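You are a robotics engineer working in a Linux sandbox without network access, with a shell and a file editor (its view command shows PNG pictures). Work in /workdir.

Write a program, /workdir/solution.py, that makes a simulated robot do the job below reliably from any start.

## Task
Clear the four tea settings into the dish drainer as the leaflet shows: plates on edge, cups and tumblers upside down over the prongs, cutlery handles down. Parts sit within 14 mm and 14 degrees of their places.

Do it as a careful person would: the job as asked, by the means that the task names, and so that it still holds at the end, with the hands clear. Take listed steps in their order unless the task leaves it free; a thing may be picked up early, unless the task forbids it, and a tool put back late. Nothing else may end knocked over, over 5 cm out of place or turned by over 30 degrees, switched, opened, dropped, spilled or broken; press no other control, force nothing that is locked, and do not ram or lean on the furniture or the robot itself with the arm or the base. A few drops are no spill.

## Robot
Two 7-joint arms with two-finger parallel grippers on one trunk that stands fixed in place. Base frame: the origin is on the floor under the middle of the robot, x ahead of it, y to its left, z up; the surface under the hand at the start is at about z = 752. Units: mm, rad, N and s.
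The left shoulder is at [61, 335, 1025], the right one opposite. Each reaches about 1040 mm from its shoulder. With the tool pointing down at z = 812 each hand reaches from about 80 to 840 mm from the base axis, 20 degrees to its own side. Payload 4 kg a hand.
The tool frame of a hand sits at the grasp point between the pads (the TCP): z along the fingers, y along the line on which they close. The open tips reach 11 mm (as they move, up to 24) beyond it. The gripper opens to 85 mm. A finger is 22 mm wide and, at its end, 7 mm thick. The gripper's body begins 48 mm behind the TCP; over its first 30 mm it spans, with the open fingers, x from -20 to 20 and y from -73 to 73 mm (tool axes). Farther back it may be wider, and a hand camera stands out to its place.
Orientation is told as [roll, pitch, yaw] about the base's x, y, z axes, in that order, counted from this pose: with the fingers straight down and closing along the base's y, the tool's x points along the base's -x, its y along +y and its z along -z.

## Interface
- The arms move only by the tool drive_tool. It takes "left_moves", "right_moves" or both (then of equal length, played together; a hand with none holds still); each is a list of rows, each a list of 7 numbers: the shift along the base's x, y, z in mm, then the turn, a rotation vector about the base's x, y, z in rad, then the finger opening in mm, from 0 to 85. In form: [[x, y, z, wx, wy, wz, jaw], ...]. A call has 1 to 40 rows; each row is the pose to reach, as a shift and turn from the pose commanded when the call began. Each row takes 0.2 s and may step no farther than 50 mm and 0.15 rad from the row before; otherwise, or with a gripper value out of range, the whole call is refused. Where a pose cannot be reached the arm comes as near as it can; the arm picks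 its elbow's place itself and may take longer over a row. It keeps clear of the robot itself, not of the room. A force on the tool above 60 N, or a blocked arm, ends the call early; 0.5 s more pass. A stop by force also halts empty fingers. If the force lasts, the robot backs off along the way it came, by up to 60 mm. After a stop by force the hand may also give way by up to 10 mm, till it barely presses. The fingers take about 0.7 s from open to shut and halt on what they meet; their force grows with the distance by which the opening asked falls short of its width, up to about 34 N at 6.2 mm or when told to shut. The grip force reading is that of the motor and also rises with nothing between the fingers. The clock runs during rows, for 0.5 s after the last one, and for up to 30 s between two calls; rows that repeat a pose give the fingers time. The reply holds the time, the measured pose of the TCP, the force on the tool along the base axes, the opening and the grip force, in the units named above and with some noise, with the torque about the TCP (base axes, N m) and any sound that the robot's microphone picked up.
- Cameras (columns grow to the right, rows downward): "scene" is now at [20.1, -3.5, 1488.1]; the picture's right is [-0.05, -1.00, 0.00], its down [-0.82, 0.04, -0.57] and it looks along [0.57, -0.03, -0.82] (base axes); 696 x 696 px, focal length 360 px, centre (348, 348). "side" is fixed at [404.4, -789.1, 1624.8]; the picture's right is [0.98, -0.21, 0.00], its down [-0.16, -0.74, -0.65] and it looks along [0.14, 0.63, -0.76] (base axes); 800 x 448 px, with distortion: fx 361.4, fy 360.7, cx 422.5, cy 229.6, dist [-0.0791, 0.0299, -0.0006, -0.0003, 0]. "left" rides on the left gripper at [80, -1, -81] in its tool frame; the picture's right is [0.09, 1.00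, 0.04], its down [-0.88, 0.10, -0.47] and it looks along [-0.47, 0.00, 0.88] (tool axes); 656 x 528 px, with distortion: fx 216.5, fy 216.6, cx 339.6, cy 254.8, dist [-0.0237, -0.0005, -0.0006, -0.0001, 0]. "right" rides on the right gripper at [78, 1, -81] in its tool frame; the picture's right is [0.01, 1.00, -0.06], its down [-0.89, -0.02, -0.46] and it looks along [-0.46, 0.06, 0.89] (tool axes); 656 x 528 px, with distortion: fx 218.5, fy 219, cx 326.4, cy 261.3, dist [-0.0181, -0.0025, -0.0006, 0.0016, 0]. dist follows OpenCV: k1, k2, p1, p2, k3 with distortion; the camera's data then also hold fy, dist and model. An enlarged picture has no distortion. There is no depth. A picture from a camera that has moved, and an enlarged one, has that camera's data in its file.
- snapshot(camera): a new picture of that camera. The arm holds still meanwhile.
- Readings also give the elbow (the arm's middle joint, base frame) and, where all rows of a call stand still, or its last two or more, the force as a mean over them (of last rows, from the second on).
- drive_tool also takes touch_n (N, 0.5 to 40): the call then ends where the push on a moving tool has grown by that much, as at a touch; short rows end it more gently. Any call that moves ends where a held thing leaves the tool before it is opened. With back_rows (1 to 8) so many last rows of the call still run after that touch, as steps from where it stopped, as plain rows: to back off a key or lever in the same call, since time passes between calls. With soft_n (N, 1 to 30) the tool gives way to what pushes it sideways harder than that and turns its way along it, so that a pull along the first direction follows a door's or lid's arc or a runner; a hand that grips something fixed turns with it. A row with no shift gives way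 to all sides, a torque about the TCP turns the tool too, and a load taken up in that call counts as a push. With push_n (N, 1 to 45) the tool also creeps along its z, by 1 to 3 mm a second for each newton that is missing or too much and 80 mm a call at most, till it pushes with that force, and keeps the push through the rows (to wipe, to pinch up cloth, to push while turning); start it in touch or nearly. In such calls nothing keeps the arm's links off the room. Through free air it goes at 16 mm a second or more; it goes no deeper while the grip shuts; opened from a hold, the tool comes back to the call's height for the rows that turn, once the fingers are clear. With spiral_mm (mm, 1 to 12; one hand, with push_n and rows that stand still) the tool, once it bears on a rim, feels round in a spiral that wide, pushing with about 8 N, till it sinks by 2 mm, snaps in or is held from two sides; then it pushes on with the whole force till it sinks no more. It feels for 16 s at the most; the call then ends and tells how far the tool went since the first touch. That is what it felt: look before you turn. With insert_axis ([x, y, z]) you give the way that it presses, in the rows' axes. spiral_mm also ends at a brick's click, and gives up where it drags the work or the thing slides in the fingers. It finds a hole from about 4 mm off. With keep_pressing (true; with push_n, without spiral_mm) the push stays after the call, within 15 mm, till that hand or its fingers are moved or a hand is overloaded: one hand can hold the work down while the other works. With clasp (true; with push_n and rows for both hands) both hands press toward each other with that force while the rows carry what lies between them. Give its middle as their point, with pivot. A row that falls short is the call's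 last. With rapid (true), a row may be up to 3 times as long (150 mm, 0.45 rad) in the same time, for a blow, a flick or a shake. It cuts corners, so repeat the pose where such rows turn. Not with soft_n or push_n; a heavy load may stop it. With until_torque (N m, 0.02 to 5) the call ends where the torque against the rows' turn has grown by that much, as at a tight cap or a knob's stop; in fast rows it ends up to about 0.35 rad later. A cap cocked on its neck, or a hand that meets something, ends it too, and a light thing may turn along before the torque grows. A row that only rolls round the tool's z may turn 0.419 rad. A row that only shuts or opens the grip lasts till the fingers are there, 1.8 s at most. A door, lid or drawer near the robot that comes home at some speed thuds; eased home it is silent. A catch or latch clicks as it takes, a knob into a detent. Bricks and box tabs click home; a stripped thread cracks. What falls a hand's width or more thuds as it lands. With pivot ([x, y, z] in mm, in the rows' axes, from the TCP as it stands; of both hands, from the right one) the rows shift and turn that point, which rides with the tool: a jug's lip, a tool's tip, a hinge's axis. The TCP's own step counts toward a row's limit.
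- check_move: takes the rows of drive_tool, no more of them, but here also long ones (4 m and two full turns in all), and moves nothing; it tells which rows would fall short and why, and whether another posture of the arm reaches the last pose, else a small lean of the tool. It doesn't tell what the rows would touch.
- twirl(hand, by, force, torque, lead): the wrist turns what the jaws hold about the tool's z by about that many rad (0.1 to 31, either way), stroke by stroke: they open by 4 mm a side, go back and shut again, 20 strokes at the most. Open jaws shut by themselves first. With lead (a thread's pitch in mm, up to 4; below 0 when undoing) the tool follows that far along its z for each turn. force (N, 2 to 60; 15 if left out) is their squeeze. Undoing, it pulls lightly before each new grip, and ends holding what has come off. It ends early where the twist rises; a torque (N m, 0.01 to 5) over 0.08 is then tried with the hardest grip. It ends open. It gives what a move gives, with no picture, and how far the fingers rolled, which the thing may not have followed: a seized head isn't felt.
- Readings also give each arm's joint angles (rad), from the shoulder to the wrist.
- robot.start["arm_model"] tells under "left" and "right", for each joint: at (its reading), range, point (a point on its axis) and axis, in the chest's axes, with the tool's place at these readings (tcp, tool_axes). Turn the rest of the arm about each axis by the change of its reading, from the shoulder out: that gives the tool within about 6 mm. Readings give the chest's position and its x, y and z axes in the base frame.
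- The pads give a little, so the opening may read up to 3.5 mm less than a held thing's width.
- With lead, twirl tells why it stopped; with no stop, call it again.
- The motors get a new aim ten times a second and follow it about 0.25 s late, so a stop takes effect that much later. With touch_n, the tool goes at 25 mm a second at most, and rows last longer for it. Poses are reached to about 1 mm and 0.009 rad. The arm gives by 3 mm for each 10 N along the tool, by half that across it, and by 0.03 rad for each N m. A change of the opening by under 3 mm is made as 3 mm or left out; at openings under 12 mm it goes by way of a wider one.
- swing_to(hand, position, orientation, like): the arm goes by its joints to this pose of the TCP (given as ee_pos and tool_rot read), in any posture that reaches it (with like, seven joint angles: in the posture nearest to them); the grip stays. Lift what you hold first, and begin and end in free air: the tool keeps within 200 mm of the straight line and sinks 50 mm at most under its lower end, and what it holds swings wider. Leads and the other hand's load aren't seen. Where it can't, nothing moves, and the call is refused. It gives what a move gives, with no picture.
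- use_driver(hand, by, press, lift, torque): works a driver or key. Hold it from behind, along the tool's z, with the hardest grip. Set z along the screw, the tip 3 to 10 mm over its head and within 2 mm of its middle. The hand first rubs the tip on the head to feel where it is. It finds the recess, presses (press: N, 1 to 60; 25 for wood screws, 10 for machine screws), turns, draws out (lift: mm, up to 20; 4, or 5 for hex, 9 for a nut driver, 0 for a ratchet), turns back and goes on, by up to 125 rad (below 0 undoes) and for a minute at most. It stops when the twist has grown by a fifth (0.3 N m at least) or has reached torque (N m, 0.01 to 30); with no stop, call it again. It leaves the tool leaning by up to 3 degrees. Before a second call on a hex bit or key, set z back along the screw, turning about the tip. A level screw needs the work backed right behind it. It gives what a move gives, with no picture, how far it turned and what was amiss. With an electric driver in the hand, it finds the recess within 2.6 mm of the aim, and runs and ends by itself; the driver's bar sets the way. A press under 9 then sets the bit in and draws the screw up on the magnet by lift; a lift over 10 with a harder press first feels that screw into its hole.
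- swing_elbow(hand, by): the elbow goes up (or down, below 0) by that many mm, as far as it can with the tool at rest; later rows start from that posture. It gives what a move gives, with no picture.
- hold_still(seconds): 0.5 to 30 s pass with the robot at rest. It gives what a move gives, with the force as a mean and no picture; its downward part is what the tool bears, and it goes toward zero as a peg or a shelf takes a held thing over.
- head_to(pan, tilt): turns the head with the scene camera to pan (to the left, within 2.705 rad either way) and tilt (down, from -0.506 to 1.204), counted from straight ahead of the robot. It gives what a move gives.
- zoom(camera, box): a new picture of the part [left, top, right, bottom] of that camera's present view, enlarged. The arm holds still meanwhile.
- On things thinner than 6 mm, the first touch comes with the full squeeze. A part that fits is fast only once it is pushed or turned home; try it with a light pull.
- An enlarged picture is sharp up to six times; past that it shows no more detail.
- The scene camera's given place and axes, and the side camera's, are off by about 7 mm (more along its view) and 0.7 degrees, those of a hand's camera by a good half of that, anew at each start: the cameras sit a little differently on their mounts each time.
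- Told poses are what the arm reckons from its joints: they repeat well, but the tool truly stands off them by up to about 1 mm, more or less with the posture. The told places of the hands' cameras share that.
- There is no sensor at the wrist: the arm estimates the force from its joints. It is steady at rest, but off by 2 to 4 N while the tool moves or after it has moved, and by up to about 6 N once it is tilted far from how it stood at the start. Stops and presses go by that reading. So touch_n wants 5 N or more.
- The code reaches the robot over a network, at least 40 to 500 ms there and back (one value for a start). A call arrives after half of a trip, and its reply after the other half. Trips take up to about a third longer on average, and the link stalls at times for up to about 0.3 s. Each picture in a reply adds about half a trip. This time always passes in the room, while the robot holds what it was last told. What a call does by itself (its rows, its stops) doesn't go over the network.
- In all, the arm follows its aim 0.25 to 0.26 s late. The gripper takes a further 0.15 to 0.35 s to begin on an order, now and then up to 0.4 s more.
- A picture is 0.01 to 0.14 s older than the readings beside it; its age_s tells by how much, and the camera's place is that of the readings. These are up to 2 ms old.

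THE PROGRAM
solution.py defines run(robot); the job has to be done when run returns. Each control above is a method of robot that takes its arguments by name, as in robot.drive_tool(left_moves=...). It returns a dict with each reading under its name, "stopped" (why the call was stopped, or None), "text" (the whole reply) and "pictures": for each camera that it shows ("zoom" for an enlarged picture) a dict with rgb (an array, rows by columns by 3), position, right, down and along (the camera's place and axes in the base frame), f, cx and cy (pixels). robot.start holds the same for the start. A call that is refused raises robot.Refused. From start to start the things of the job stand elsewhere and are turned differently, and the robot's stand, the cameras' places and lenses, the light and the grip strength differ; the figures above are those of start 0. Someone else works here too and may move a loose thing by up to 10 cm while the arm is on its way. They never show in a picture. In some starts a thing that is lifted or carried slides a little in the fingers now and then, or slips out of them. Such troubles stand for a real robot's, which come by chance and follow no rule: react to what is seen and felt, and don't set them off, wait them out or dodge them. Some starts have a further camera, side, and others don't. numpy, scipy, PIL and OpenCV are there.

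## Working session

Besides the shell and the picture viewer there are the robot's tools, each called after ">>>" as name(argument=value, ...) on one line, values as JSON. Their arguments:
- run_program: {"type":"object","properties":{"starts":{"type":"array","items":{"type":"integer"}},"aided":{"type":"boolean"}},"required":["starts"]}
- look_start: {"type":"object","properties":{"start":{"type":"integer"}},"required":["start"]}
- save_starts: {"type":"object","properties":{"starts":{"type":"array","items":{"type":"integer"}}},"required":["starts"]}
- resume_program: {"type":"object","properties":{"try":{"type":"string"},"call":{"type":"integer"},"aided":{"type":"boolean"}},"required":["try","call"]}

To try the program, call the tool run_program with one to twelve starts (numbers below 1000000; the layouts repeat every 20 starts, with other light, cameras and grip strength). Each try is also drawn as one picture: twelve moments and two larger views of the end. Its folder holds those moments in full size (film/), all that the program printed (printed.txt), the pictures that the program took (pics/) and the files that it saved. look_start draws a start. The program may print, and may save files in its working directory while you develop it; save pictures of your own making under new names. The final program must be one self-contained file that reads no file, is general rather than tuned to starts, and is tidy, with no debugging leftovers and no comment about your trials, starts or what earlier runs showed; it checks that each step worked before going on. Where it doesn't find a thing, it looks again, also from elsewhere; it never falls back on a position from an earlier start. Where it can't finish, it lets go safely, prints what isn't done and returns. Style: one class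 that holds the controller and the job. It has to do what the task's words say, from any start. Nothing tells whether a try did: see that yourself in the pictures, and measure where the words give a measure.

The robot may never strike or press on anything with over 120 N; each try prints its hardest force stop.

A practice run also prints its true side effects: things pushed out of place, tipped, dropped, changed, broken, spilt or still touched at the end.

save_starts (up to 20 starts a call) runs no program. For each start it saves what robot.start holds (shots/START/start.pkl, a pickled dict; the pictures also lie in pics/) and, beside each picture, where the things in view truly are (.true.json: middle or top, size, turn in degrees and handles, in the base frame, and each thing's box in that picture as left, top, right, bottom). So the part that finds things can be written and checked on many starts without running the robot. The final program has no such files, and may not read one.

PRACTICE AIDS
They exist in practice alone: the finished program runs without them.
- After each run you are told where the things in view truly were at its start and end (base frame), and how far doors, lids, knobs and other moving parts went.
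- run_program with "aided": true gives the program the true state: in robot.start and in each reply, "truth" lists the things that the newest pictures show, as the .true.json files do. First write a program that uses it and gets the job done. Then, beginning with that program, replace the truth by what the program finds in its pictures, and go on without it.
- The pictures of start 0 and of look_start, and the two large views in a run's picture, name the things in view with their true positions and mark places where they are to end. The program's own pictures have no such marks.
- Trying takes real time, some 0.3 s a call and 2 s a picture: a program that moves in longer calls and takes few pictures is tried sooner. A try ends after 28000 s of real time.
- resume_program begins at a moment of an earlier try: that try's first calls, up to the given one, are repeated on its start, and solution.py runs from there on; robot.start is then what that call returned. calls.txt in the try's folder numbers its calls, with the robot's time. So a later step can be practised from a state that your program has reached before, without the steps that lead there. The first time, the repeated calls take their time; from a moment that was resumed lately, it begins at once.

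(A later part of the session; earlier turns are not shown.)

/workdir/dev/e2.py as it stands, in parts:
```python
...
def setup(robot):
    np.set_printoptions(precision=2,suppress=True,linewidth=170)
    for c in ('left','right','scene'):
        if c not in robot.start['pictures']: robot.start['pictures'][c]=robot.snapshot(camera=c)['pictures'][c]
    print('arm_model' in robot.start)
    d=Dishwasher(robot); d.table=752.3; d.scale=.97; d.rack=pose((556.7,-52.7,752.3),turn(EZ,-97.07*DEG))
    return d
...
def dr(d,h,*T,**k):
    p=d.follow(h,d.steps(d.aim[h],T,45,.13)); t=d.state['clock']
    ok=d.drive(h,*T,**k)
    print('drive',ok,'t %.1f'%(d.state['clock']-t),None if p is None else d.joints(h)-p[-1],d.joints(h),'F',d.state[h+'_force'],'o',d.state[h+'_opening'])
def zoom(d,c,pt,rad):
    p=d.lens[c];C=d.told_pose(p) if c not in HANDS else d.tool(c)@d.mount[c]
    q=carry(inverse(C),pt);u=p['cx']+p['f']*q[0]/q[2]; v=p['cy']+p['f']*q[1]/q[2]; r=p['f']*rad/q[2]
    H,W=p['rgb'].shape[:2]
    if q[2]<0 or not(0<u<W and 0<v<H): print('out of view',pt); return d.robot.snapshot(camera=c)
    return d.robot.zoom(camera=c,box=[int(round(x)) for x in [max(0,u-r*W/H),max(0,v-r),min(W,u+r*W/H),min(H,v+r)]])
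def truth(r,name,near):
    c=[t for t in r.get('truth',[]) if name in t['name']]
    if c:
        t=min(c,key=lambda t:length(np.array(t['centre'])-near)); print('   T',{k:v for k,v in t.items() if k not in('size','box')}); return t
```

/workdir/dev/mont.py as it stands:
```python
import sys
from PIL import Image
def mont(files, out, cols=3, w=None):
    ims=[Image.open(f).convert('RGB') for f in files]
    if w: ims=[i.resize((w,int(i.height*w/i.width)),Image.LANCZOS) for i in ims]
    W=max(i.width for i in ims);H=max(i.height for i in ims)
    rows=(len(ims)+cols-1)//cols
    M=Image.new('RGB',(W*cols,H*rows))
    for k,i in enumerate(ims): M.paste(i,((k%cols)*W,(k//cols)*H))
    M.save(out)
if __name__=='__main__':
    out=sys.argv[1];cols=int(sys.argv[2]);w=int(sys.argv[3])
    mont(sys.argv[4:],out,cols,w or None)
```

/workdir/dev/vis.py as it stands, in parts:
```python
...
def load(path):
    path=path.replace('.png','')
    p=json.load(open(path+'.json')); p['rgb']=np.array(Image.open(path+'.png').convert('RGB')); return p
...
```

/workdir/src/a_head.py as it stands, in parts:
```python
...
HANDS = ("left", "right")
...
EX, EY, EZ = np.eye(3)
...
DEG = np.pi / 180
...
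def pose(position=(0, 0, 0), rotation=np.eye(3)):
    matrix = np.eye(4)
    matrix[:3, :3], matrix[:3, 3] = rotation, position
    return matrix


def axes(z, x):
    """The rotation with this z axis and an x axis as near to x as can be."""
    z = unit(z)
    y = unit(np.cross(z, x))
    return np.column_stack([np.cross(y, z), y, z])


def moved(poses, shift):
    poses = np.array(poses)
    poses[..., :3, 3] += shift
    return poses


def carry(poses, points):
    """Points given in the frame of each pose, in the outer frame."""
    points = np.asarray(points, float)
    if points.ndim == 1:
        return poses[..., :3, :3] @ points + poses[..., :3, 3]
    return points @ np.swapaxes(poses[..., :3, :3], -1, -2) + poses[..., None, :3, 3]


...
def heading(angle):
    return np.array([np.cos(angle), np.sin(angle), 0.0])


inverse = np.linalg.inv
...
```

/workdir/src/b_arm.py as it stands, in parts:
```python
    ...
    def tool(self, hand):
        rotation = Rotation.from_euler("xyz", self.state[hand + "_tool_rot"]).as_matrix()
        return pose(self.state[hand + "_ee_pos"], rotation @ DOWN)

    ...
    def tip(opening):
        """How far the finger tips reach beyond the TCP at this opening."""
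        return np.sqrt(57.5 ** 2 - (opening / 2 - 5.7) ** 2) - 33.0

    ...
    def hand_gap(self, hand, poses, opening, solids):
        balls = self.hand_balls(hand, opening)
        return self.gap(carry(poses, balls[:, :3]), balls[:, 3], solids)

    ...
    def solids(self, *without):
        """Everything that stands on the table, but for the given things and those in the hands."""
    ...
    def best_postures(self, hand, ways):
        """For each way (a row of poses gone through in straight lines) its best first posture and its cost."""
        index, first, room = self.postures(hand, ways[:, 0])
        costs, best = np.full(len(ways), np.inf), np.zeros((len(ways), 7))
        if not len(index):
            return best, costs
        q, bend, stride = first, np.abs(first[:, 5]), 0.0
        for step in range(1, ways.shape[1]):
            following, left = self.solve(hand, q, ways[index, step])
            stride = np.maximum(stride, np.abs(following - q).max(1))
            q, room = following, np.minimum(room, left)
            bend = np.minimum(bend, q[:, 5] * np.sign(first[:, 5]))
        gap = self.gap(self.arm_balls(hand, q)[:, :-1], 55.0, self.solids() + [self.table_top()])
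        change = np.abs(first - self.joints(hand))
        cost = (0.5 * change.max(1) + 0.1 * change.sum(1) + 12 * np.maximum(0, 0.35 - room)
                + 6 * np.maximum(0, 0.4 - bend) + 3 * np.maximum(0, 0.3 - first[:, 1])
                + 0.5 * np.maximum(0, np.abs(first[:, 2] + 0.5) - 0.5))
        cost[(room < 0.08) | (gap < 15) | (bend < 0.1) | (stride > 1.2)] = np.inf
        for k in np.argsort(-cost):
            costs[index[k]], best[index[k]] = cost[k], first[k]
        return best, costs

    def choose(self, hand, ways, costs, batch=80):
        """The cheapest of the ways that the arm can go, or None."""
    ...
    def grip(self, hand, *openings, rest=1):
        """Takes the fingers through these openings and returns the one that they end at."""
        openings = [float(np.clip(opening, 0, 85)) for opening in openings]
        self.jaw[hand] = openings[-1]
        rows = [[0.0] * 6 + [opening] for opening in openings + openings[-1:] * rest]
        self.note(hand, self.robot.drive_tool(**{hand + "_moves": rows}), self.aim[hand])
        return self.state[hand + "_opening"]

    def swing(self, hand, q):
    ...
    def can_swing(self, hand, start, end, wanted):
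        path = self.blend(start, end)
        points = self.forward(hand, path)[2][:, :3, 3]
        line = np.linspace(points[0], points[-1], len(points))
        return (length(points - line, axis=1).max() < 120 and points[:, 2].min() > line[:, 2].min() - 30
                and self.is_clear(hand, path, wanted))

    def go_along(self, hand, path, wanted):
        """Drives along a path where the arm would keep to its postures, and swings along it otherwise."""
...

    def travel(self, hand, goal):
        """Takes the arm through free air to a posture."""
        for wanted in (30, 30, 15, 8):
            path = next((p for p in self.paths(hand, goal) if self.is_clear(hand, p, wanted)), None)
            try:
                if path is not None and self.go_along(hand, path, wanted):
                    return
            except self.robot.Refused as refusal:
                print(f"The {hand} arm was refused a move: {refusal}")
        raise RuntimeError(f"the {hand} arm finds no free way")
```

```bash
cd /workdir && python3 - <<'EOF'
s=open('src/b_arm.py').read()
old=s[s.index("        at = 0\n"):s.index("    def travel")]
new='''        at, last = 0, len(path) - 1
        farthest = last
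        while at < last:
            ahead = range(farthest, at, -3)
            to = next((k for k in ahead if self.can_swing(hand, path[at], path[k], wanted - 5)), ahead[-1])
            try:
                if not self.swing(hand, path[to]):
                    return False
                at, farthest = to, last
            except self.robot.Refused:
                print("   refused", hand, path[at], path[to])  # DEBUG
                if to - at < 2:
                    return False
                farthest = (at + to) // 2
        return True

'''
s=s.replace(old,new)
s=s.replace('''            try:
                if path is not None and self.go_along(hand, path, wanted):
                    return
            except self.robot.Refused as refusal:
                print(f"The {hand} arm was refused a move: {refusal}")
''','''            if path is not None and self.go_along(hand, path, wanted):
                return
''')
s=s.replace("0.5 * change.max(1) + 0.1 * change.sum(1) + 12","0.5 * change.max(1) + 0.1 * change.sum(1) + 0.8 * (first[:, 5] < 0) + 12")
open('src/b_arm.py','w').write(s)
EOF
cat src/a_head.py src/b_arm.py dev/e2.py dev/e3.py > solution.py
```

```text
(no output)
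```

>>> run_program(starts=[0], aided=true)

```text
start 0: the program ran to its end; ended at 136 s after 72 calls; force stops 0; side effects: none; picture: runs/011_start0/film.png
truly, at the start (base frame, mm): dish drainer middle [557.0, -53.0, 799.0], turned -97.0 degrees; blue cake plate middle [429.0, 254.0, 762.0], turned -62.0 degrees; cake fork middle [420.0, 272.0, 773.0], turned 28.0 degrees; coffee spoon middle [437.0, 241.0, 771.0], turned -152.0 degrees; blue cup middle [680.0, 407.0, 778.0], turned -129.0 degrees; yellow tumbler middle [666.0, -493.0, 790.0], turned 95.0 degrees; blue cake plate middle [616.0, 276.0, 762.0], turned -94.0 degrees; cake fork middle [618.0, 295.0, 773.0], turned -4.0 degrees; coffee spoon middle [616.0, 253.0, 772.0], turned 176.0 degrees; blue cup middle [591.0, 414.0, 778.0], turned 96.0 degrees; yellow tumbler middle [572.0, -490.0, 790.0], turned 59.0 degrees; blue cake plate middle [500.0, -371.0, 762.0], turned 3.0 degrees; cake fork middle [480.0, -372.0, 773.0], turned 93.0 degrees; coffee spoon middle [520.0, -370.0, 771.0], turned 93.0 degrees; blue cup middle [444.0, -531.0, 778.0], turned -103.0 degrees; yellow tumbler middle [388.0, 454.0, 790.0], turned -93.0 degrees
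truly, at the end (base frame, mm): dish drainer middle [557.0, -53.0, 799.0], turned -97.0 degrees; blue cake plate middle [429.0, 254.0, 762.0], turned -62.0 degrees; cake fork middle [508.0, -10.0, 827.0], turned -53.0 degrees; coffee spoon middle [458.0, 8.0, 820.0], turned 82.0 degrees; blue cup middle [680.0, 407.0, 778.0], turned -129.0 degrees; yellow tumbler middle [666.0, -493.0, 790.0], turned 95.0 degrees; blue cake plate middle [616.0, 276.0, 762.0], turned -94.0 degrees; cake fork middle [618.0, 295.0, 773.0], turned -4.0 degrees; coffee spoon middle [616.0, 253.0, 772.0], turned 176.0 degrees; blue cup middle [591.0, 414.0, 778.0], turned 96.0 degrees; yellow tumbler middle [572.0, -490.0, 790.0], turned 59.0 degrees; blue cake plate middle [500.0, -371.0, 762.0], turned 3.0 degrees; cake fork middle [480.0, -372.0, 773.0], turned 93.0 degrees; coffee spoon middle [520.0, -370.0, 771.0], turned 93.0 degrees; blue cup middle [444.0, -531.0, 778.0], turned -103.0 degrees; yellow tumbler middle [388.0, 454.0, 790.0], turned -93.0 degrees
s': [[449.0, -9.0, 937.0]]}
   swing right dq 0.24 t 1.8 off 0.00
drive True t 1.7 [ 0.  0.  0. -0.  0.  0. -0.] [-0.52  0.57 -0.95  1.88 -0.46  0.7   1.6 ] F [0.6, -2.1, 0.8] o 45.2
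grip 23.5 [-0.6, -2.8, 1.0] [2.5, 1.4, 1.8]
drive True t 1.3 [ 0.01 -0.01  0.01  0.   -0.01  0.    0.01] [-0.45  0.46 -0.79  1.86 -0.61  0.82 -1.43] F [0.4, -0.8, 1.6] o 29.9
   T {'name': 'coffee spoon', 'centre': [450.0, -20.0, 948.0], 'yaw': -90.0, 'tilt': 43, 'foot_top_z': [904.0, 992.0], 'handles': [[450.0, -8.0, 937.0]]}
goal [ 0.96  0.5   1.5   1.82 -0.52  1.32 -2.47] 2.4422638215110286
   swing left dq 1.11 t 4.3 off 0.01
   swing left dq 1.20 t 3.9 off 0.01
goal [ 0.6   0.56 -0.17  1.33  0.09  1.26  0.68] 1.0097474574411422
   swing right dq 0.23 t 1.5 off 0.01
drive True t 1.0 [-0. -0. -0.  0.  0. -0. -0.] [ 0.59  0.59 -0.18  1.39  0.11  1.18  0.66] F [-0.2, -0.2, -0.7] o 23.5
   T {'name': 'coffee spoon', 'centre': [457.0, 2.0, 889.0], 'yaw': -108.0, 'tilt': 88, 'foot_top_z': [831.0, 946.0], 'handles': [[457.0, 2.0, 872.0]]}
   short: right stopped in row 8 (right hand): the force on the tool changed by as much as was asked; the commanded pose now lies on the row's line, as far along as the tool got [ -0.01   0.3  -11.39  -0.     0.    -0.  ] [ 0.59  0.67 -0.18  1.49  0.13  1.    0.65] ['clock: 123.5', "right joints allow a turn about the tool's z of: [4.538, -3.142]", "stopped in row 8 (right hand): the force on the tool changed by as much as was asked; the commanded pose now lies on the row's line, as far along as the tool got"]
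drive False t 4.7 [-0.   -0.02 -0.01 -0.01 -0.    0.03  0.  ] [ 0.59  0.67 -0.18  1.49  0.13  1.    0.65] F [-0.1, 0.2, -0.1] o 23.5
down by 68.60799196881624
drive True t 1.0 [ 0. -0. -0. -0.  0.  0. -0.] [ 0.59  0.66 -0.18  1.49  0.13  1.    0.65] F [-0.1, -0.1, -0.6] o 23.5
   T {'name': 'coffee spoon', 'centre': [457.0, 1.0, 823.0], 'yaw': -96.0, 'tilt': 89, 'foot_top_z': [765.0, 880.0], 'handles': [[457.0, 1.0, 806.0]]}
drive True t 1.3 [-0. -0. -0.  0.  0. -0.  0.] [ 0.58  0.59 -0.19  1.38  0.12  1.18  0.66] F [-0.6, -0.8, 0.6] o 40.3
   T {'name': 'coffee spoon', 'centre': [458.0, 8.0, 820.0], 'yaw': 82.0, 'tilt': 95, 'foot_top_z': [762.0, 878.0], 'handles': [[458.0, 6.0, 804.0]]}
goal [-1.03  0.66 -1.42  1.69  0.66  1.39  2.65] 1.802586585318616
   swing right dq 1.99 t 7.1 off 0.01
   T {'name': 'cake fork', 'centre': [508.0, -10.0, 827.0], 'yaw': -53.0, 'tilt': 77, 'foot_top_z': [762.0, 892.0], 'handles': [[506.0, -9.0, 809.0]]}
```

```bash
cd /workdir; grep -E "^grip|  T |down by|refused|goal" runs/011_start0/printed.txt | cut -c1-170| head -24;  python3 dev/mont.py dev/m.png 6 330 $(ls runs/011_start0/pics/*zoom.png )
```

```text
grip 6.1 [-0.6, 0.5, -0.1] 31.8
   T {'name': 'cake fork', 'centre': [420.0, 272.0, 773.0], 'yaw': 28.0, 'tilt': 9, 'foot_top_z': [762.0, 785.0], 'handles': [[404.0, 263.0, 771.0]]}
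   T {'name': 'cake fork', 'centre': [420.0, 271.0, 893.0], 'yaw': 29.0, 'tilt': 9, 'foot_top_z': [882.0, 905.0], 'handles': [[404.0, 263.0, 891.0]]}
goal [ 0.13  0.49 -0.2   1.92 -1.03  0.78 -1.09] 2.2360804973207897
   T {'name': 'cake fork', 'centre': [449.0, -20.0, 951.0], 'yaw': -89.0, 'tilt': 42, 'foot_top_z': [902.0, 1001.0], 'handles': [[449.0, -8.0, 937.0]]}
grip 15.9 [1.0, -1.0, 0.9] [-0.8, -0.1, 1.6]
   T {'name': 'cake fork', 'centre': [449.0, -20.0, 951.0], 'yaw': -88.0, 'tilt': 42, 'foot_top_z': [902.0, 1000.0], 'handles': [[449.0, -8.0, 937.0]]}
goal [ 0.96  0.5   1.5   1.82 -0.52  1.32 -2.47] 2.045763821511029
goal [ 0.87  0.64  0.45  1.17 -0.27  1.39  1.  ] 1.1901217914072375
   T {'name': 'cake fork', 'centre': [502.0, -2.0, 898.0], 'yaw': -73.0, 'tilt': 87, 'foot_top_z': [833.0, 964.0], 'handles': [[501.0, -3.0, 880.0]]}
down by 70.80799196881628
   T {'name': 'cake fork', 'centre': [502.0, -1.0, 830.0], 'yaw': -69.0, 'tilt': 87, 'foot_top_z': [764.0, 895.0], 'handles': [[502.0, -3.0, 812.0]]}
   T {'name': 'cake fork', 'centre': [508.0, -10.0, 827.0], 'yaw': -53.0, 'tilt': 77, 'foot_top_z': [762.0, 892.0], 'handles': [[506.0, -9.0, 809.0]]}
goal [-1.03  0.66 -1.42  1.69  0.66  1.39  2.65] 1.8270555833149569
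grip 6.1 [-0.1, -1.0, 0.2] 31.9
   T {'name': 'coffee spoon', 'centre': [437.0, 241.0, 771.0], 'yaw': -152.0, 'tilt': 2, 'foot_top_z': [763.0, 779.0], 'handles': [[452.0, 248.0, 771.0]]}
   T {'name': 'coffee spoon', 'centre': [438.0, 241.0, 891.0], 'yaw': -152.0, 'tilt': 2, 'foot_top_z': [883.0, 899.0], 'handles': [[452.0, 248.0, 892.0]]}
goal [-0.26  0.62 -0.8   1.9  -0.6   0.54 -1.45] 0.6337686683063389
   T {'name': 'coffee spoon', 'centre': [449.0, -20.0, 948.0], 'yaw': -91.0, 'tilt': 43, 'foot_top_z': [904.0, 992.0], 'handles': [[449.0, -9.0, 937.0]]}
grip 23.5 [-0.6, -2.8, 1.0] [2.5, 1.4, 1.8]
   T {'name': 'coffee spoon', 'centre': [450.0, -20.0, 948.0], 'yaw': -90.0, 'tilt': 43, 'foot_top_z': [904.0, 992.0], 'handles': [[450.0, -8.0, 937.0]]}
goal [ 0.96  0.5   1.5   1.82 -0.52  1.32 -2.47] 2.4422638215110286
goal [ 0.6   0.56 -0.17  1.33  0.09  1.26  0.68] 1.0097474574411422
   T {'name': 'coffee spoon', 'centre': [457.0, 2.0, 889.0], 'yaw': -108.0, 'tilt': 88, 'foot_top_z': [831.0, 946.0], 'handles': [[457.0, 2.0, 872.0]]}
```

View /workdir/dev/m.png

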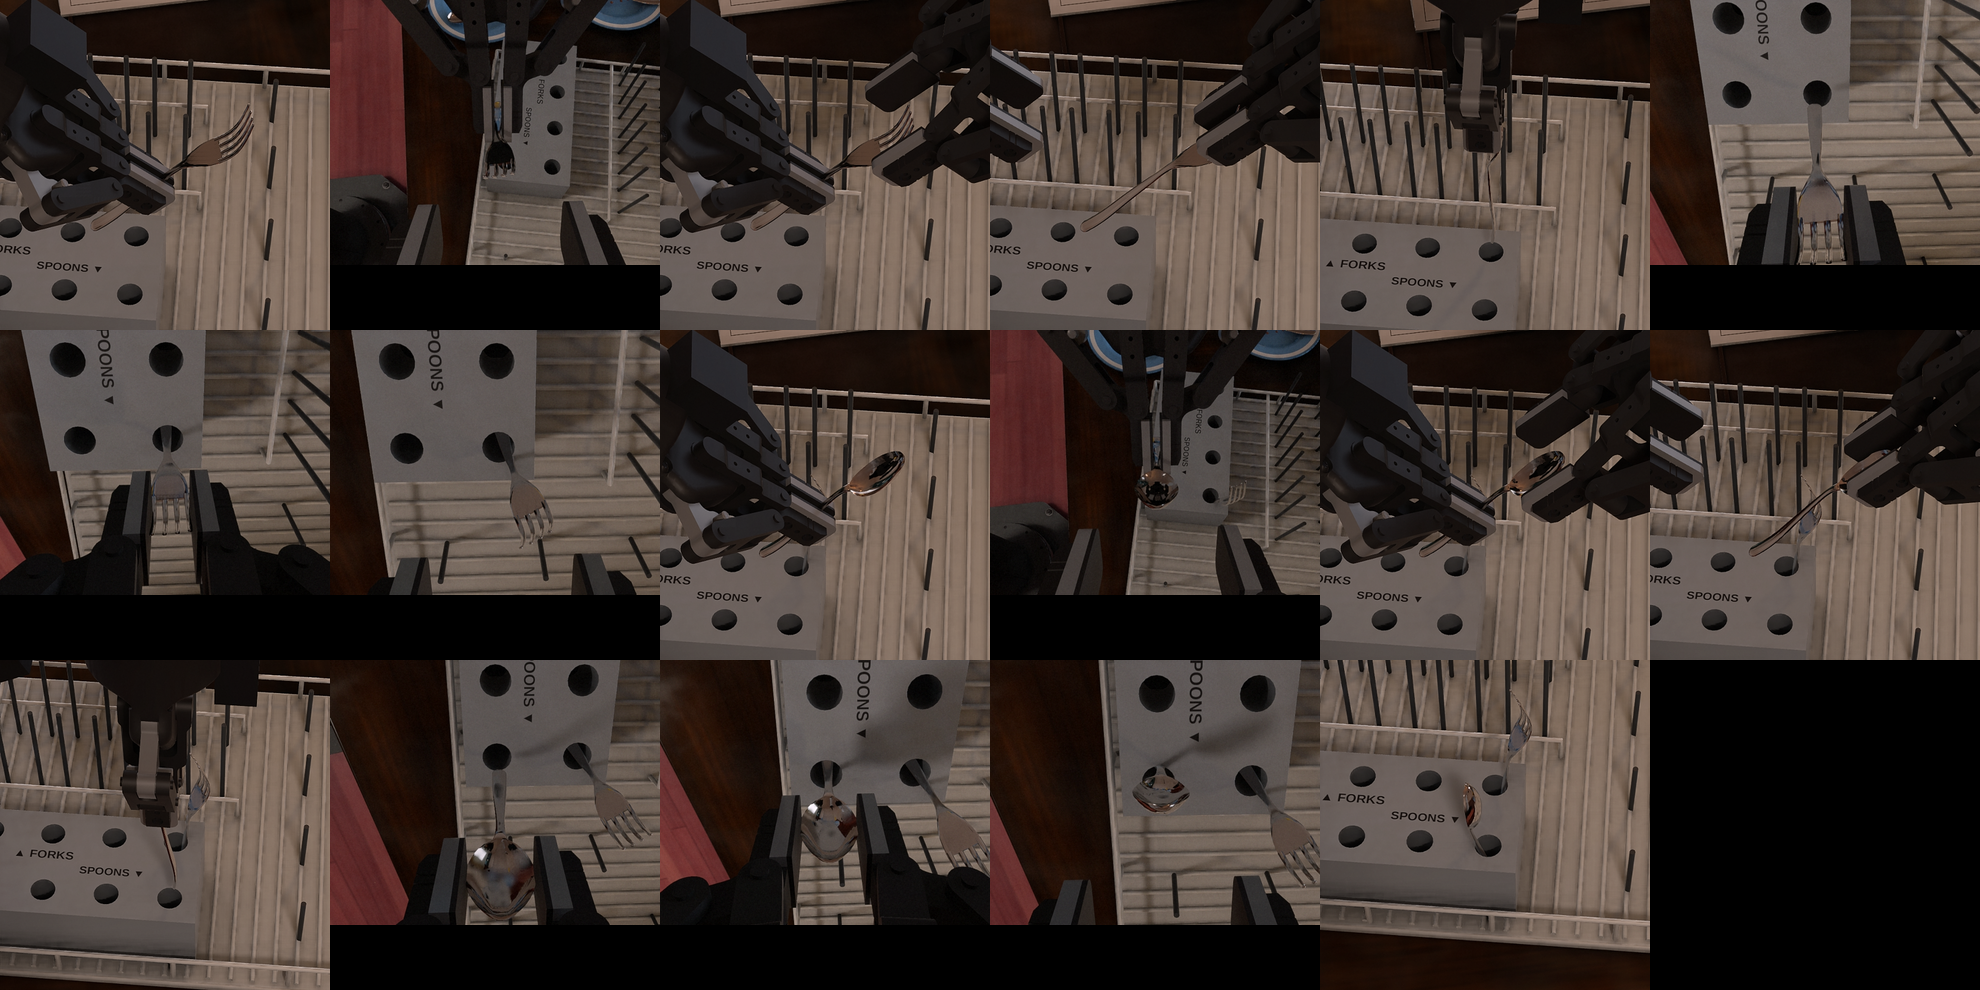

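```bash
cd /workdir && cat > dev/e4.py <<'EOF'
def run(robot):
    d=setup(robot); h='left'
    C=np.array([429,254,752.3])
    for th in (45,60,72,84):
        r=heading(-35*DEG) if th>45 else heading(-5*DEG); t=th*DEG; g=22 if th<70 else 34
        z=-np.cos(t)*r-np.sin(t)*EZ; y=np.sin(t)*r-np.cos(t)*EZ
        E=C+72.5*r+16.5*EZ; dep=(15.5-10*np.cos(t))/np.sin(t)
        p=E-(g/2-2)*y-(d.tip(g)-dep)*z
        ways=[]
        for s in (1,-1):
            G=pose(p,axes(z,s*np.cross(y,z))); ways.append([moved(G,-20*z+70*EZ),moved(G,-20*z),G])
        ch=d.choose(h,ways,[0,0]); print('=====',th,ch.q); d.grip(h,g); d.travel(h,ch.q)
        dr(d,h,*ch.way[1:],stride=15)
        G=ch.way[2]
        truth(zoom(d,h,E-20*r,45),'plate',C)
        print('grip',d.grip(h,0),d.state[h+'_force'])
        truth(zoom(d,h,E-20*r,45),'plate',C)
        up=[moved(G,-125*r*(1-np.cos(a))+125*EZ*np.sin(a)) for a in np.linspace(0,t-20*DEG,5)[1:]]
        dr(d,h,*up,moved(up[-1],40*EZ),stride=12,rest=3)
        tt=truth(zoom(d,h,carry(d.tool(h),(0,0,60)),70),'plate',C)
        print('in hand',carry(inverse(d.tool(h)),tt['centre']))
        dr(d,h,*up[::-1],G,stride=12); d.grip(h,g); dr(d,h,ch.way[1],ch.way[0])
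        tt=truth(robot.snapshot(camera=h),'plate',C); C[:2]=tt['centre'][:2]
EOF
cat src/a_head.py src/b_arm.py dev/e2.py dev/e4.py > solution.py; tail -3 runs/011_start0/calls.txt
```

```text
70 128.2 s zoom
71 135.0 s swing_to
72 135.3 s zoom
```

>>> resume_program(try="011_start0", call=71, aided=true)

```text
start 0: the program crashed; ended at 136 s after 3 calls; force stops 0; side effects: none; picture: runs/012_start0/film.png
truly, at the start (base frame, mm): dish drainer middle [557.0, -53.0, 799.0], turned -97.0 degrees; blue cake plate middle [429.0, 254.0, 762.0], turned -62.0 degrees; cake fork middle [420.0, 272.0, 773.0], turned 28.0 degrees; coffee spoon middle [437.0, 241.0, 771.0], turned -152.0 degrees; blue cup middle [680.0, 407.0, 778.0], turned -129.0 degrees; yellow tumbler middle [666.0, -493.0, 790.0], turned 95.0 degrees; blue cake plate middle [616.0, 276.0, 762.0], turned -94.0 degrees; cake fork middle [618.0, 295.0, 773.0], turned -4.0 degrees; coffee spoon middle [616.0, 253.0, 772.0], turned 176.0 degrees; blue cup middle [591.0, 414.0, 778.0], turned 96.0 degrees; yellow tumbler middle [572.0, -490.0, 790.0], turned 59.0 degrees; blue cake plate middle [500.0, -371.0, 762.0], turned 3.0 degrees; cake fork middle [480.0, -372.0, 773.0], turned 93.0 degrees; coffee spoon middle [520.0, -370.0, 771.0], turned 93.0 degrees; blue cup middle [444.0, -531.0, 778.0], turned -103.0 degrees; yellow tumbler middle [388.0, 454.0, 790.0], turned -93.0 degrees
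truly, at the end (base frame, mm): dish drainer middle [557.0, -53.0, 799.0], turned -97.0 degrees; blue cake plate middle [429.0, 254.0, 762.0], turned -62.0 degrees; cake fork middle [508.0, -10.0, 827.0], turned -53.0 degrees; coffee spoon middle [458.0, 8.0, 820.0], turned 82.0 degrees; blue cup middle [680.0, 407.0, 778.0], turned -129.0 degrees; yellow tumbler middle [666.0, -493.0, 790.0], turned 95.0 degrees; blue cake plate middle [616.0, 276.0, 762.0], turned -94.0 degrees; cake fork middle [618.0, 295.0, 773.0], turned -4.0 degrees; coffee spoon middle [616.0, 253.0, 772.0], turned 176.0 degrees; blue cup middle [591.0, 414.0, 778.0], turned 96.0 degrees; yellow tumbler middle [572.0, -490.0, 790.0], turned 59.0 degrees; blue cake plate middle [500.0, -371.0, 762.0], turned 3.0 degrees; cake fork middle [480.0, -372.0, 773.0], turned 93.0 degrees; coffee spoon middle [520.0, -370.0, 771.0], turned 93.0 degrees; blue cup middle [444.0, -531.0, 778.0], turned -103.0 degrees; yellow tumbler middle [388.0, 454.0, 790.0], turned -93.0 degrees
True
Traceback (most recent call last):
  File "solution.py", line 533, in run
    ch=d.choose(h,ways,[0,0]); print('=====',th,ch.q); d.grip(h,g); d.travel(h,ch.q)
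                                                ^^^^
AttributeError: 'NoneType' object has no attribute 'q'
```

```bash
cd /workdir && cat > dev/e4.py <<'EOF'
def plan(d,h,C,th):
        t=th*DEG; g=22 if th<70 else 34
        ways=[];info=[]
        for a in range(0,360,10):
          r=heading(a*DEG)
          z=-np.cos(t)*r-np.sin(t)*EZ; y=np.sin(t)*r-np.cos(t)*EZ
          E=C+72.5*r+16.5*EZ; dep=(15.5-10*np.cos(t))/np.sin(t)
          p=E-(g/2-2)*y-(d.tip(g)-dep)*z
          for s in (1,-1):
            G=pose(p,axes(z,s*np.cross(y,z))); ways.append([moved(G,-20*z+70*EZ),moved(G,-20*z),G]); info.append((r,E,g,t))
        ways=np.array(ways); gap=np.minimum(d.hand_gap(h,ways[:,2],g,d.solids()),d.hand_gap(h,ways[:,1],g,d.solids()))
        ch=d.choose(h,ways,np.where(gap>8,0,np.inf))
        return (ch,*info[ch.index]) if ch else None
def add(d):
    for k,x,y in (('plate',616,276),('cup',480,400),('cup',591,404),('cup',686,415),('tumbler',388,454)): d.things.append(Record(kind=k,pose=pose((x,y,752))))
def run(robot):
    d=setup(robot); h='left'; add(d)
    C=np.array([429,254,752.3])
    for th in (45,60,72,84):
        o=plan(d,h,C,th)
        if not o: continue
        ch,r,E,g,t=o
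        print('=====',th,r,ch.q); d.grip(h,g); d.travel(h,ch.q)
        dr(d,h,*ch.way[1:],stride=15)
        G=ch.way[2]
        truth(zoom(d,h,E-20*r,45),'plate',C)
        print('grip',d.grip(h,0),d.state[h+'_force'])
        truth(zoom(d,h,E-20*r,45),'plate',C)
        up=[moved(G,-125*r*(1-np.cos(a))+125*EZ*np.sin(a)) for a in np.linspace(0,t-20*DEG,5)[1:]]
        dr(d,h,*up,moved(up[-1],40*EZ),stride=12,rest=3)
        tt=truth(zoom(d,h,carry(d.tool(h),(0,0,60)),70),'plate',C)
        print('in hand',carry(inverse(d.tool(h)),tt['centre']))
        dr(d,h,*up[::-1],G,stride=12); d.grip(h,g); dr(d,h,ch.way[1],ch.way[0])
        tt=truth(robot.snapshot(camera=h),'plate',C); C[:2]=tt['centre'][:2]
EOF
cat src/a_head.py src/b_arm.py dev/e2.py dev/e4.py > solution.py; python3 - <<'EOF'
import pickle,time
from solution import *
class R: pass
r=R();r.start=pickle.load(open('shots/0/start.pkl','rb'))
d=setup(r);add(d)
for th in (35,45,60,72):
  for h in HANDS:
    o=plan(d,h,np.array([429,254,752.3]),th);print(th,h,o and (o[1],o[0].q,o[0].cost))
EOF
```

```text
True
35 left (array([-0.17, -0.98,  0.  ]), array([ 0.85,  0.9 , -0.13,  1.59,  0.71,  1.51,  1.97]), np.float64(0.5775108572007273))
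35 right (array([-0.98, -0.17,  0.  ]), array([ 1.44,  0.9 , -0.13,  1.57,  1.38,  1.05,  2.38]), np.float64(1.3307049311274124))
45 left (array([-0.17, -0.98,  0.  ]), array([ 0.79,  0.77, -0.14,  1.67,  0.66,  1.37,  2.03]), np.float64(0.5119574699831457))
45 right (array([-1.,  0.,  0.]), array([ 1.4 ,  0.93, -0.12,  1.29,  1.03,  1.12,  2.66]), np.float64(1.35021184548062))
60 left (array([-0.17, -0.98,  0.  ]), array([ 0.64,  0.61, -0.17,  1.8 ,  0.57,  1.14,  2.17]), np.float64(0.4338999747182768))
60 right (array([-0.94, -0.34,  0.  ]), array([ 1.79,  0.89,  0.93,  1.55, -0.49,  0.62,  1.05]), np.float64(1.7092149399903191))
72 left (array([-0.17, -0.98,  0.  ]), array([ 0.46,  0.51, -0.2 ,  1.89,  0.46,  0.96,  2.37]), np.float64(0.43600351181663066))
72 right (array([-0.34, -0.94,  0.  ]), array([ 1.19,  0.73,  0.44,  1.48, -0.58,  0.75,  2.28]), np.float64(1.3569333529166185))
```

>>> resume_program(try="011_start0", call=71, aided=true)

```text
start 0: the program ran to its end; ended at 221 s after 52 calls; force stops 0; side effects: none; picture: runs/013_start0/film.png
truly, at the start (base frame, mm): dish drainer middle [557.0, -53.0, 799.0], turned -97.0 degrees; blue cake plate middle [429.0, 254.0, 762.0], turned -62.0 degrees; cake fork middle [420.0, 272.0, 773.0], turned 28.0 degrees; coffee spoon middle [437.0, 241.0, 771.0], turned -152.0 degrees; blue cup middle [680.0, 407.0, 778.0], turned -129.0 degrees; yellow tumbler middle [666.0, -493.0, 790.0], turned 95.0 degrees; blue cake plate middle [616.0, 276.0, 762.0], turned -94.0 degrees; cake fork middle [618.0, 295.0, 773.0], turned -4.0 degrees; coffee spoon middle [616.0, 253.0, 772.0], turned 176.0 degrees; blue cup middle [591.0, 414.0, 778.0], turned 96.0 degrees; yellow tumbler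 middle [572.0, -490.0, 790.0], turned 59.0 degrees; blue cake plate middle [500.0, -371.0, 762.0], turned 3.0 degrees; cake fork middle [480.0, -372.0, 773.0], turned 93.0 degrees; coffee spoon middle [520.0, -370.0, 771.0], turned 93.0 degrees; blue cup middle [444.0, -531.0, 778.0], turned -103.0 degrees; yellow tumbler middle [388.0, 454.0, 790.0], turned -93.0 degrees
truly, at the end (base frame, mm): dish drainer middle [557.0, -53.0, 799.0], turned -97.0 degrees; blue cake plate middle [421.0, 230.0, 762.0], turned -62.0 degrees; cake fork middle [508.0, -10.0, 827.0], turned -53.0 degrees; coffee spoon middle [458.0, 8.0, 820.0], turned 82.0 degrees; blue cup middle [680.0, 407.0, 778.0], turned -129.0 degrees; yellow tumbler middle [666.0, -493.0, 790.0], turned 95.0 degrees; blue cake plate middle [616.0, 276.0, 762.0], turned -94.0 degrees; cake fork middle [618.0, 295.0, 773.0], turned -4.0 degrees; coffee spoon middle [616.0, 253.0, 772.0], turned 176.0 degrees; blue cup middle [591.0, 414.0, 778.0], turned 96.0 degrees; yellow tumbler middle [572.0, -490.0, 790.0], turned 59.0 degrees; blue cake plate middle [500.0, -371.0, 762.0], turned 3.0 degrees; cake fork middle [480.0, -372.0, 773.0], turned 93.0 degrees; coffee spoon middle [520.0, -370.0, 771.0], turned 93.0 degrees; blue cup middle [444.0, -531.0, 778.0], turned -103.0 degrees; yellow tumbler middle [388.0, 454.0, 790.0], turned -93.0 degrees
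-0.] [ 0.16  0.75  0.41  1.84 -0.66  0.93 -1.95] F [-1.0, 0.0, 0.9] o 33.9
   T {'name': 'blue cake plate', 'centre': [432.0, 243.0, 762.0], 'yaw': -60.0, 'tilt': 0, 'foot_top_z': [753.0, 771.0]}
grip 18.8 [-0.5, 0.9, 4.3]
   T {'name': 'blue cake plate', 'centre': [429.0, 239.0, 763.0], 'yaw': -61.0, 'tilt': 1, 'foot_top_z': [751.0, 774.0]}
drive True t 5.0 [ 0.   -0.    0.    0.    0.   -0.   -0.01] [ 0.34  0.46  0.51  1.8  -0.5   1.19 -2.23] F [1.0, 0.0, -1.8] o 4.1
   T {'name': 'blue cake plate', 'centre': [417.0, 222.0, 847.0], 'yaw': -49.0, 'tilt': 55, 'foot_top_z': [759.0, 934.0]}
in hand [  2.28 -14.16  83.29]
drive True t 4.3 [-0.01 -0.01  0.   -0.01  0.01  0.02 -0.  ] [ 0.16  0.74  0.42  1.83 -0.66  0.95 -1.95] F [-0.7, -0.3, 11.7] o 9.9
drive True t 1.3 [-0. -0. -0.  0. -0. -0.  0.] [ 0.2   0.59  0.49  1.77 -0.55  1.14 -2.06] F [-0.9, -1.1, 0.6] o 33.6
   T {'name': 'blue cake plate', 'centre': [424.0, 234.0, 762.0], 'yaw': -63.0, 'tilt': 0, 'foot_top_z': [753.0, 771.0]}
===== 84 [0.77 0.64 0.  ] [ 0.46  0.55  0.55  1.82 -0.42  0.97 -1.97]
drive True t 2.1 [-0.   -0.    0.    0.   -0.01 -0.    0.  ] [ 0.35  0.7   0.39  1.9  -0.5   0.72 -1.9 ] F [-1.1, -0.3, 0.0] o 33.6
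   T {'name': 'blue cake plate', 'centre': [424.0, 234.0, 762.0], 'yaw': -63.0, 'tilt': 0, 'foot_top_z': [753.0, 771.0]}
grip 26.4 [-1.0, -0.1, 0.4]
   T {'name': 'blue cake plate', 'centre': [423.0, 234.0, 762.0], 'yaw': -63.0, 'tilt': 0, 'foot_top_z': [752.0, 772.0]}
drive True t 4.9 [-0. -0. -0.  0.  0. -0. -0.] [ 0.61  0.34  0.53  1.89 -0.28  1.04 -2.22] F [-1.1, 0.4, -3.0] o 4.1
   T {'name': 'blue cake plate', 'centre': [399.0, 213.0, 859.0], 'yaw': -54.0, 'tilt': 67, 'foot_top_z': [777.0, 941.0]}
in hand [ -0.81 -13.19  74.69]
   short: left None [-0.98 -0.19 -8.34  0.01 -0.01 -0.  ] [ 0.35  0.7   0.41  1.88 -0.5   0.76 -1.9 ] ['clock: 216.4', "left joints allow a turn about the tool's z of: [6.283, -1.745]"]
drive False t 4.4 [-0.01 -0.01  0.   -0.02  0.01  0.04 -0.01] [ 0.35  0.7   0.41  1.88 -0.5   0.76 -1.9 ] F [-2.8, -0.7, 20.2] o 18.3
   short: left None [ 1.12 -0.55  7.55 -0.01  0.01  0.  ] [ 0.43  0.55  0.5   1.84 -0.39  0.92 -2.  ] ['clock: 220.3', "left joints allow a turn about the tool's z of: [6.283, -1.745]"]
drive False t 1.5 [ 0.01  0.01  0.    0.02 -0.   -0.03  0.  ] [ 0.43  0.55  0.5   1.84 -0.39  0.92 -2.  ] F [-0.8, 0.9, -1.3] o 34.5
   T {'name': 'blue cake plate', 'centre': [421.0, 230.0, 762.0], 'yaw': -62.0, 'tilt': 0, 'foot_top_z': [752.0, 771.0]}
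```

```bash
cd /workdir; grep -E "^grip|  T |in hand|===|short" runs/013_start0/printed.txt | cut -c1-170| head -15; grep -B2 "in hand" runs/013_start0/printed.txt | grep drive | sed 's/.*F/F/'; python3 dev/mont.py dev/m.png 3 500 $(ls runs/013_start0/pics/*zoom.png | tail -12 | head -9)
```

```text
===== 45 [0. 1. 0.] [-0.25  0.72  0.46  1.9  -0.89  1.36 -1.89]
   T {'name': 'blue cake plate', 'centre': [429.0, 254.0, 762.0], 'yaw': -62.0, 'tilt': 0, 'foot_top_z': [752.0, 771.0]}
grip 8.7 [-0.6, 0.7, 6.4]
   T {'name': 'blue cake plate', 'centre': [429.0, 251.0, 763.0], 'yaw': -62.0, 'tilt': 2, 'foot_top_z': [751.0, 776.0]}
   T {'name': 'blue cake plate', 'centre': [429.0, 249.0, 826.0], 'yaw': -59.0, 'tilt': 29, 'foot_top_z': [772.0, 881.0]}
in hand [  0.25 -12.92  84.34]
   T {'name': 'blue cake plate', 'centre': [430.0, 250.0, 762.0], 'yaw': -62.0, 'tilt': 0, 'foot_top_z': [753.0, 771.0]}
===== 60 [0. 1. 0.] [-0.01  0.56  0.55  1.98 -0.82  1.14 -2.08]
   T {'name': 'blue cake plate', 'centre': [430.0, 250.0, 762.0], 'yaw': -62.0, 'tilt': 0, 'foot_top_z': [753.0, 771.0]}
grip 12.8 [-0.6, 1.8, 5.0]
   T {'name': 'blue cake plate', 'centre': [430.0, 248.0, 763.0], 'yaw': -61.0, 'tilt': 1, 'foot_top_z': [751.0, 774.0]}
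   T {'name': 'blue cake plate', 'centre': [430.0, 238.0, 837.0], 'yaw': -53.0, 'tilt': 44, 'foot_top_z': [763.0, 911.0]}
in hand [ -0.34 -13.18  84.99]
   T {'name': 'blue cake plate', 'centre': [432.0, 243.0, 762.0], 'yaw': -60.0, 'tilt': 0, 'foot_top_z': [753.0, 771.0]}
===== 72 [0.5  0.87 0.  ] [ 0.22  0.6   0.51  1.76 -0.56  1.14 -2.06]
F [-0.6, -0.2, 0.6] o 4.1
F [-0.6, 0.5, -1.0] o 4.1
F [1.0, 0.0, -1.8] o 4.1
F [-1.1, 0.4, -3.0] o 4.1
```

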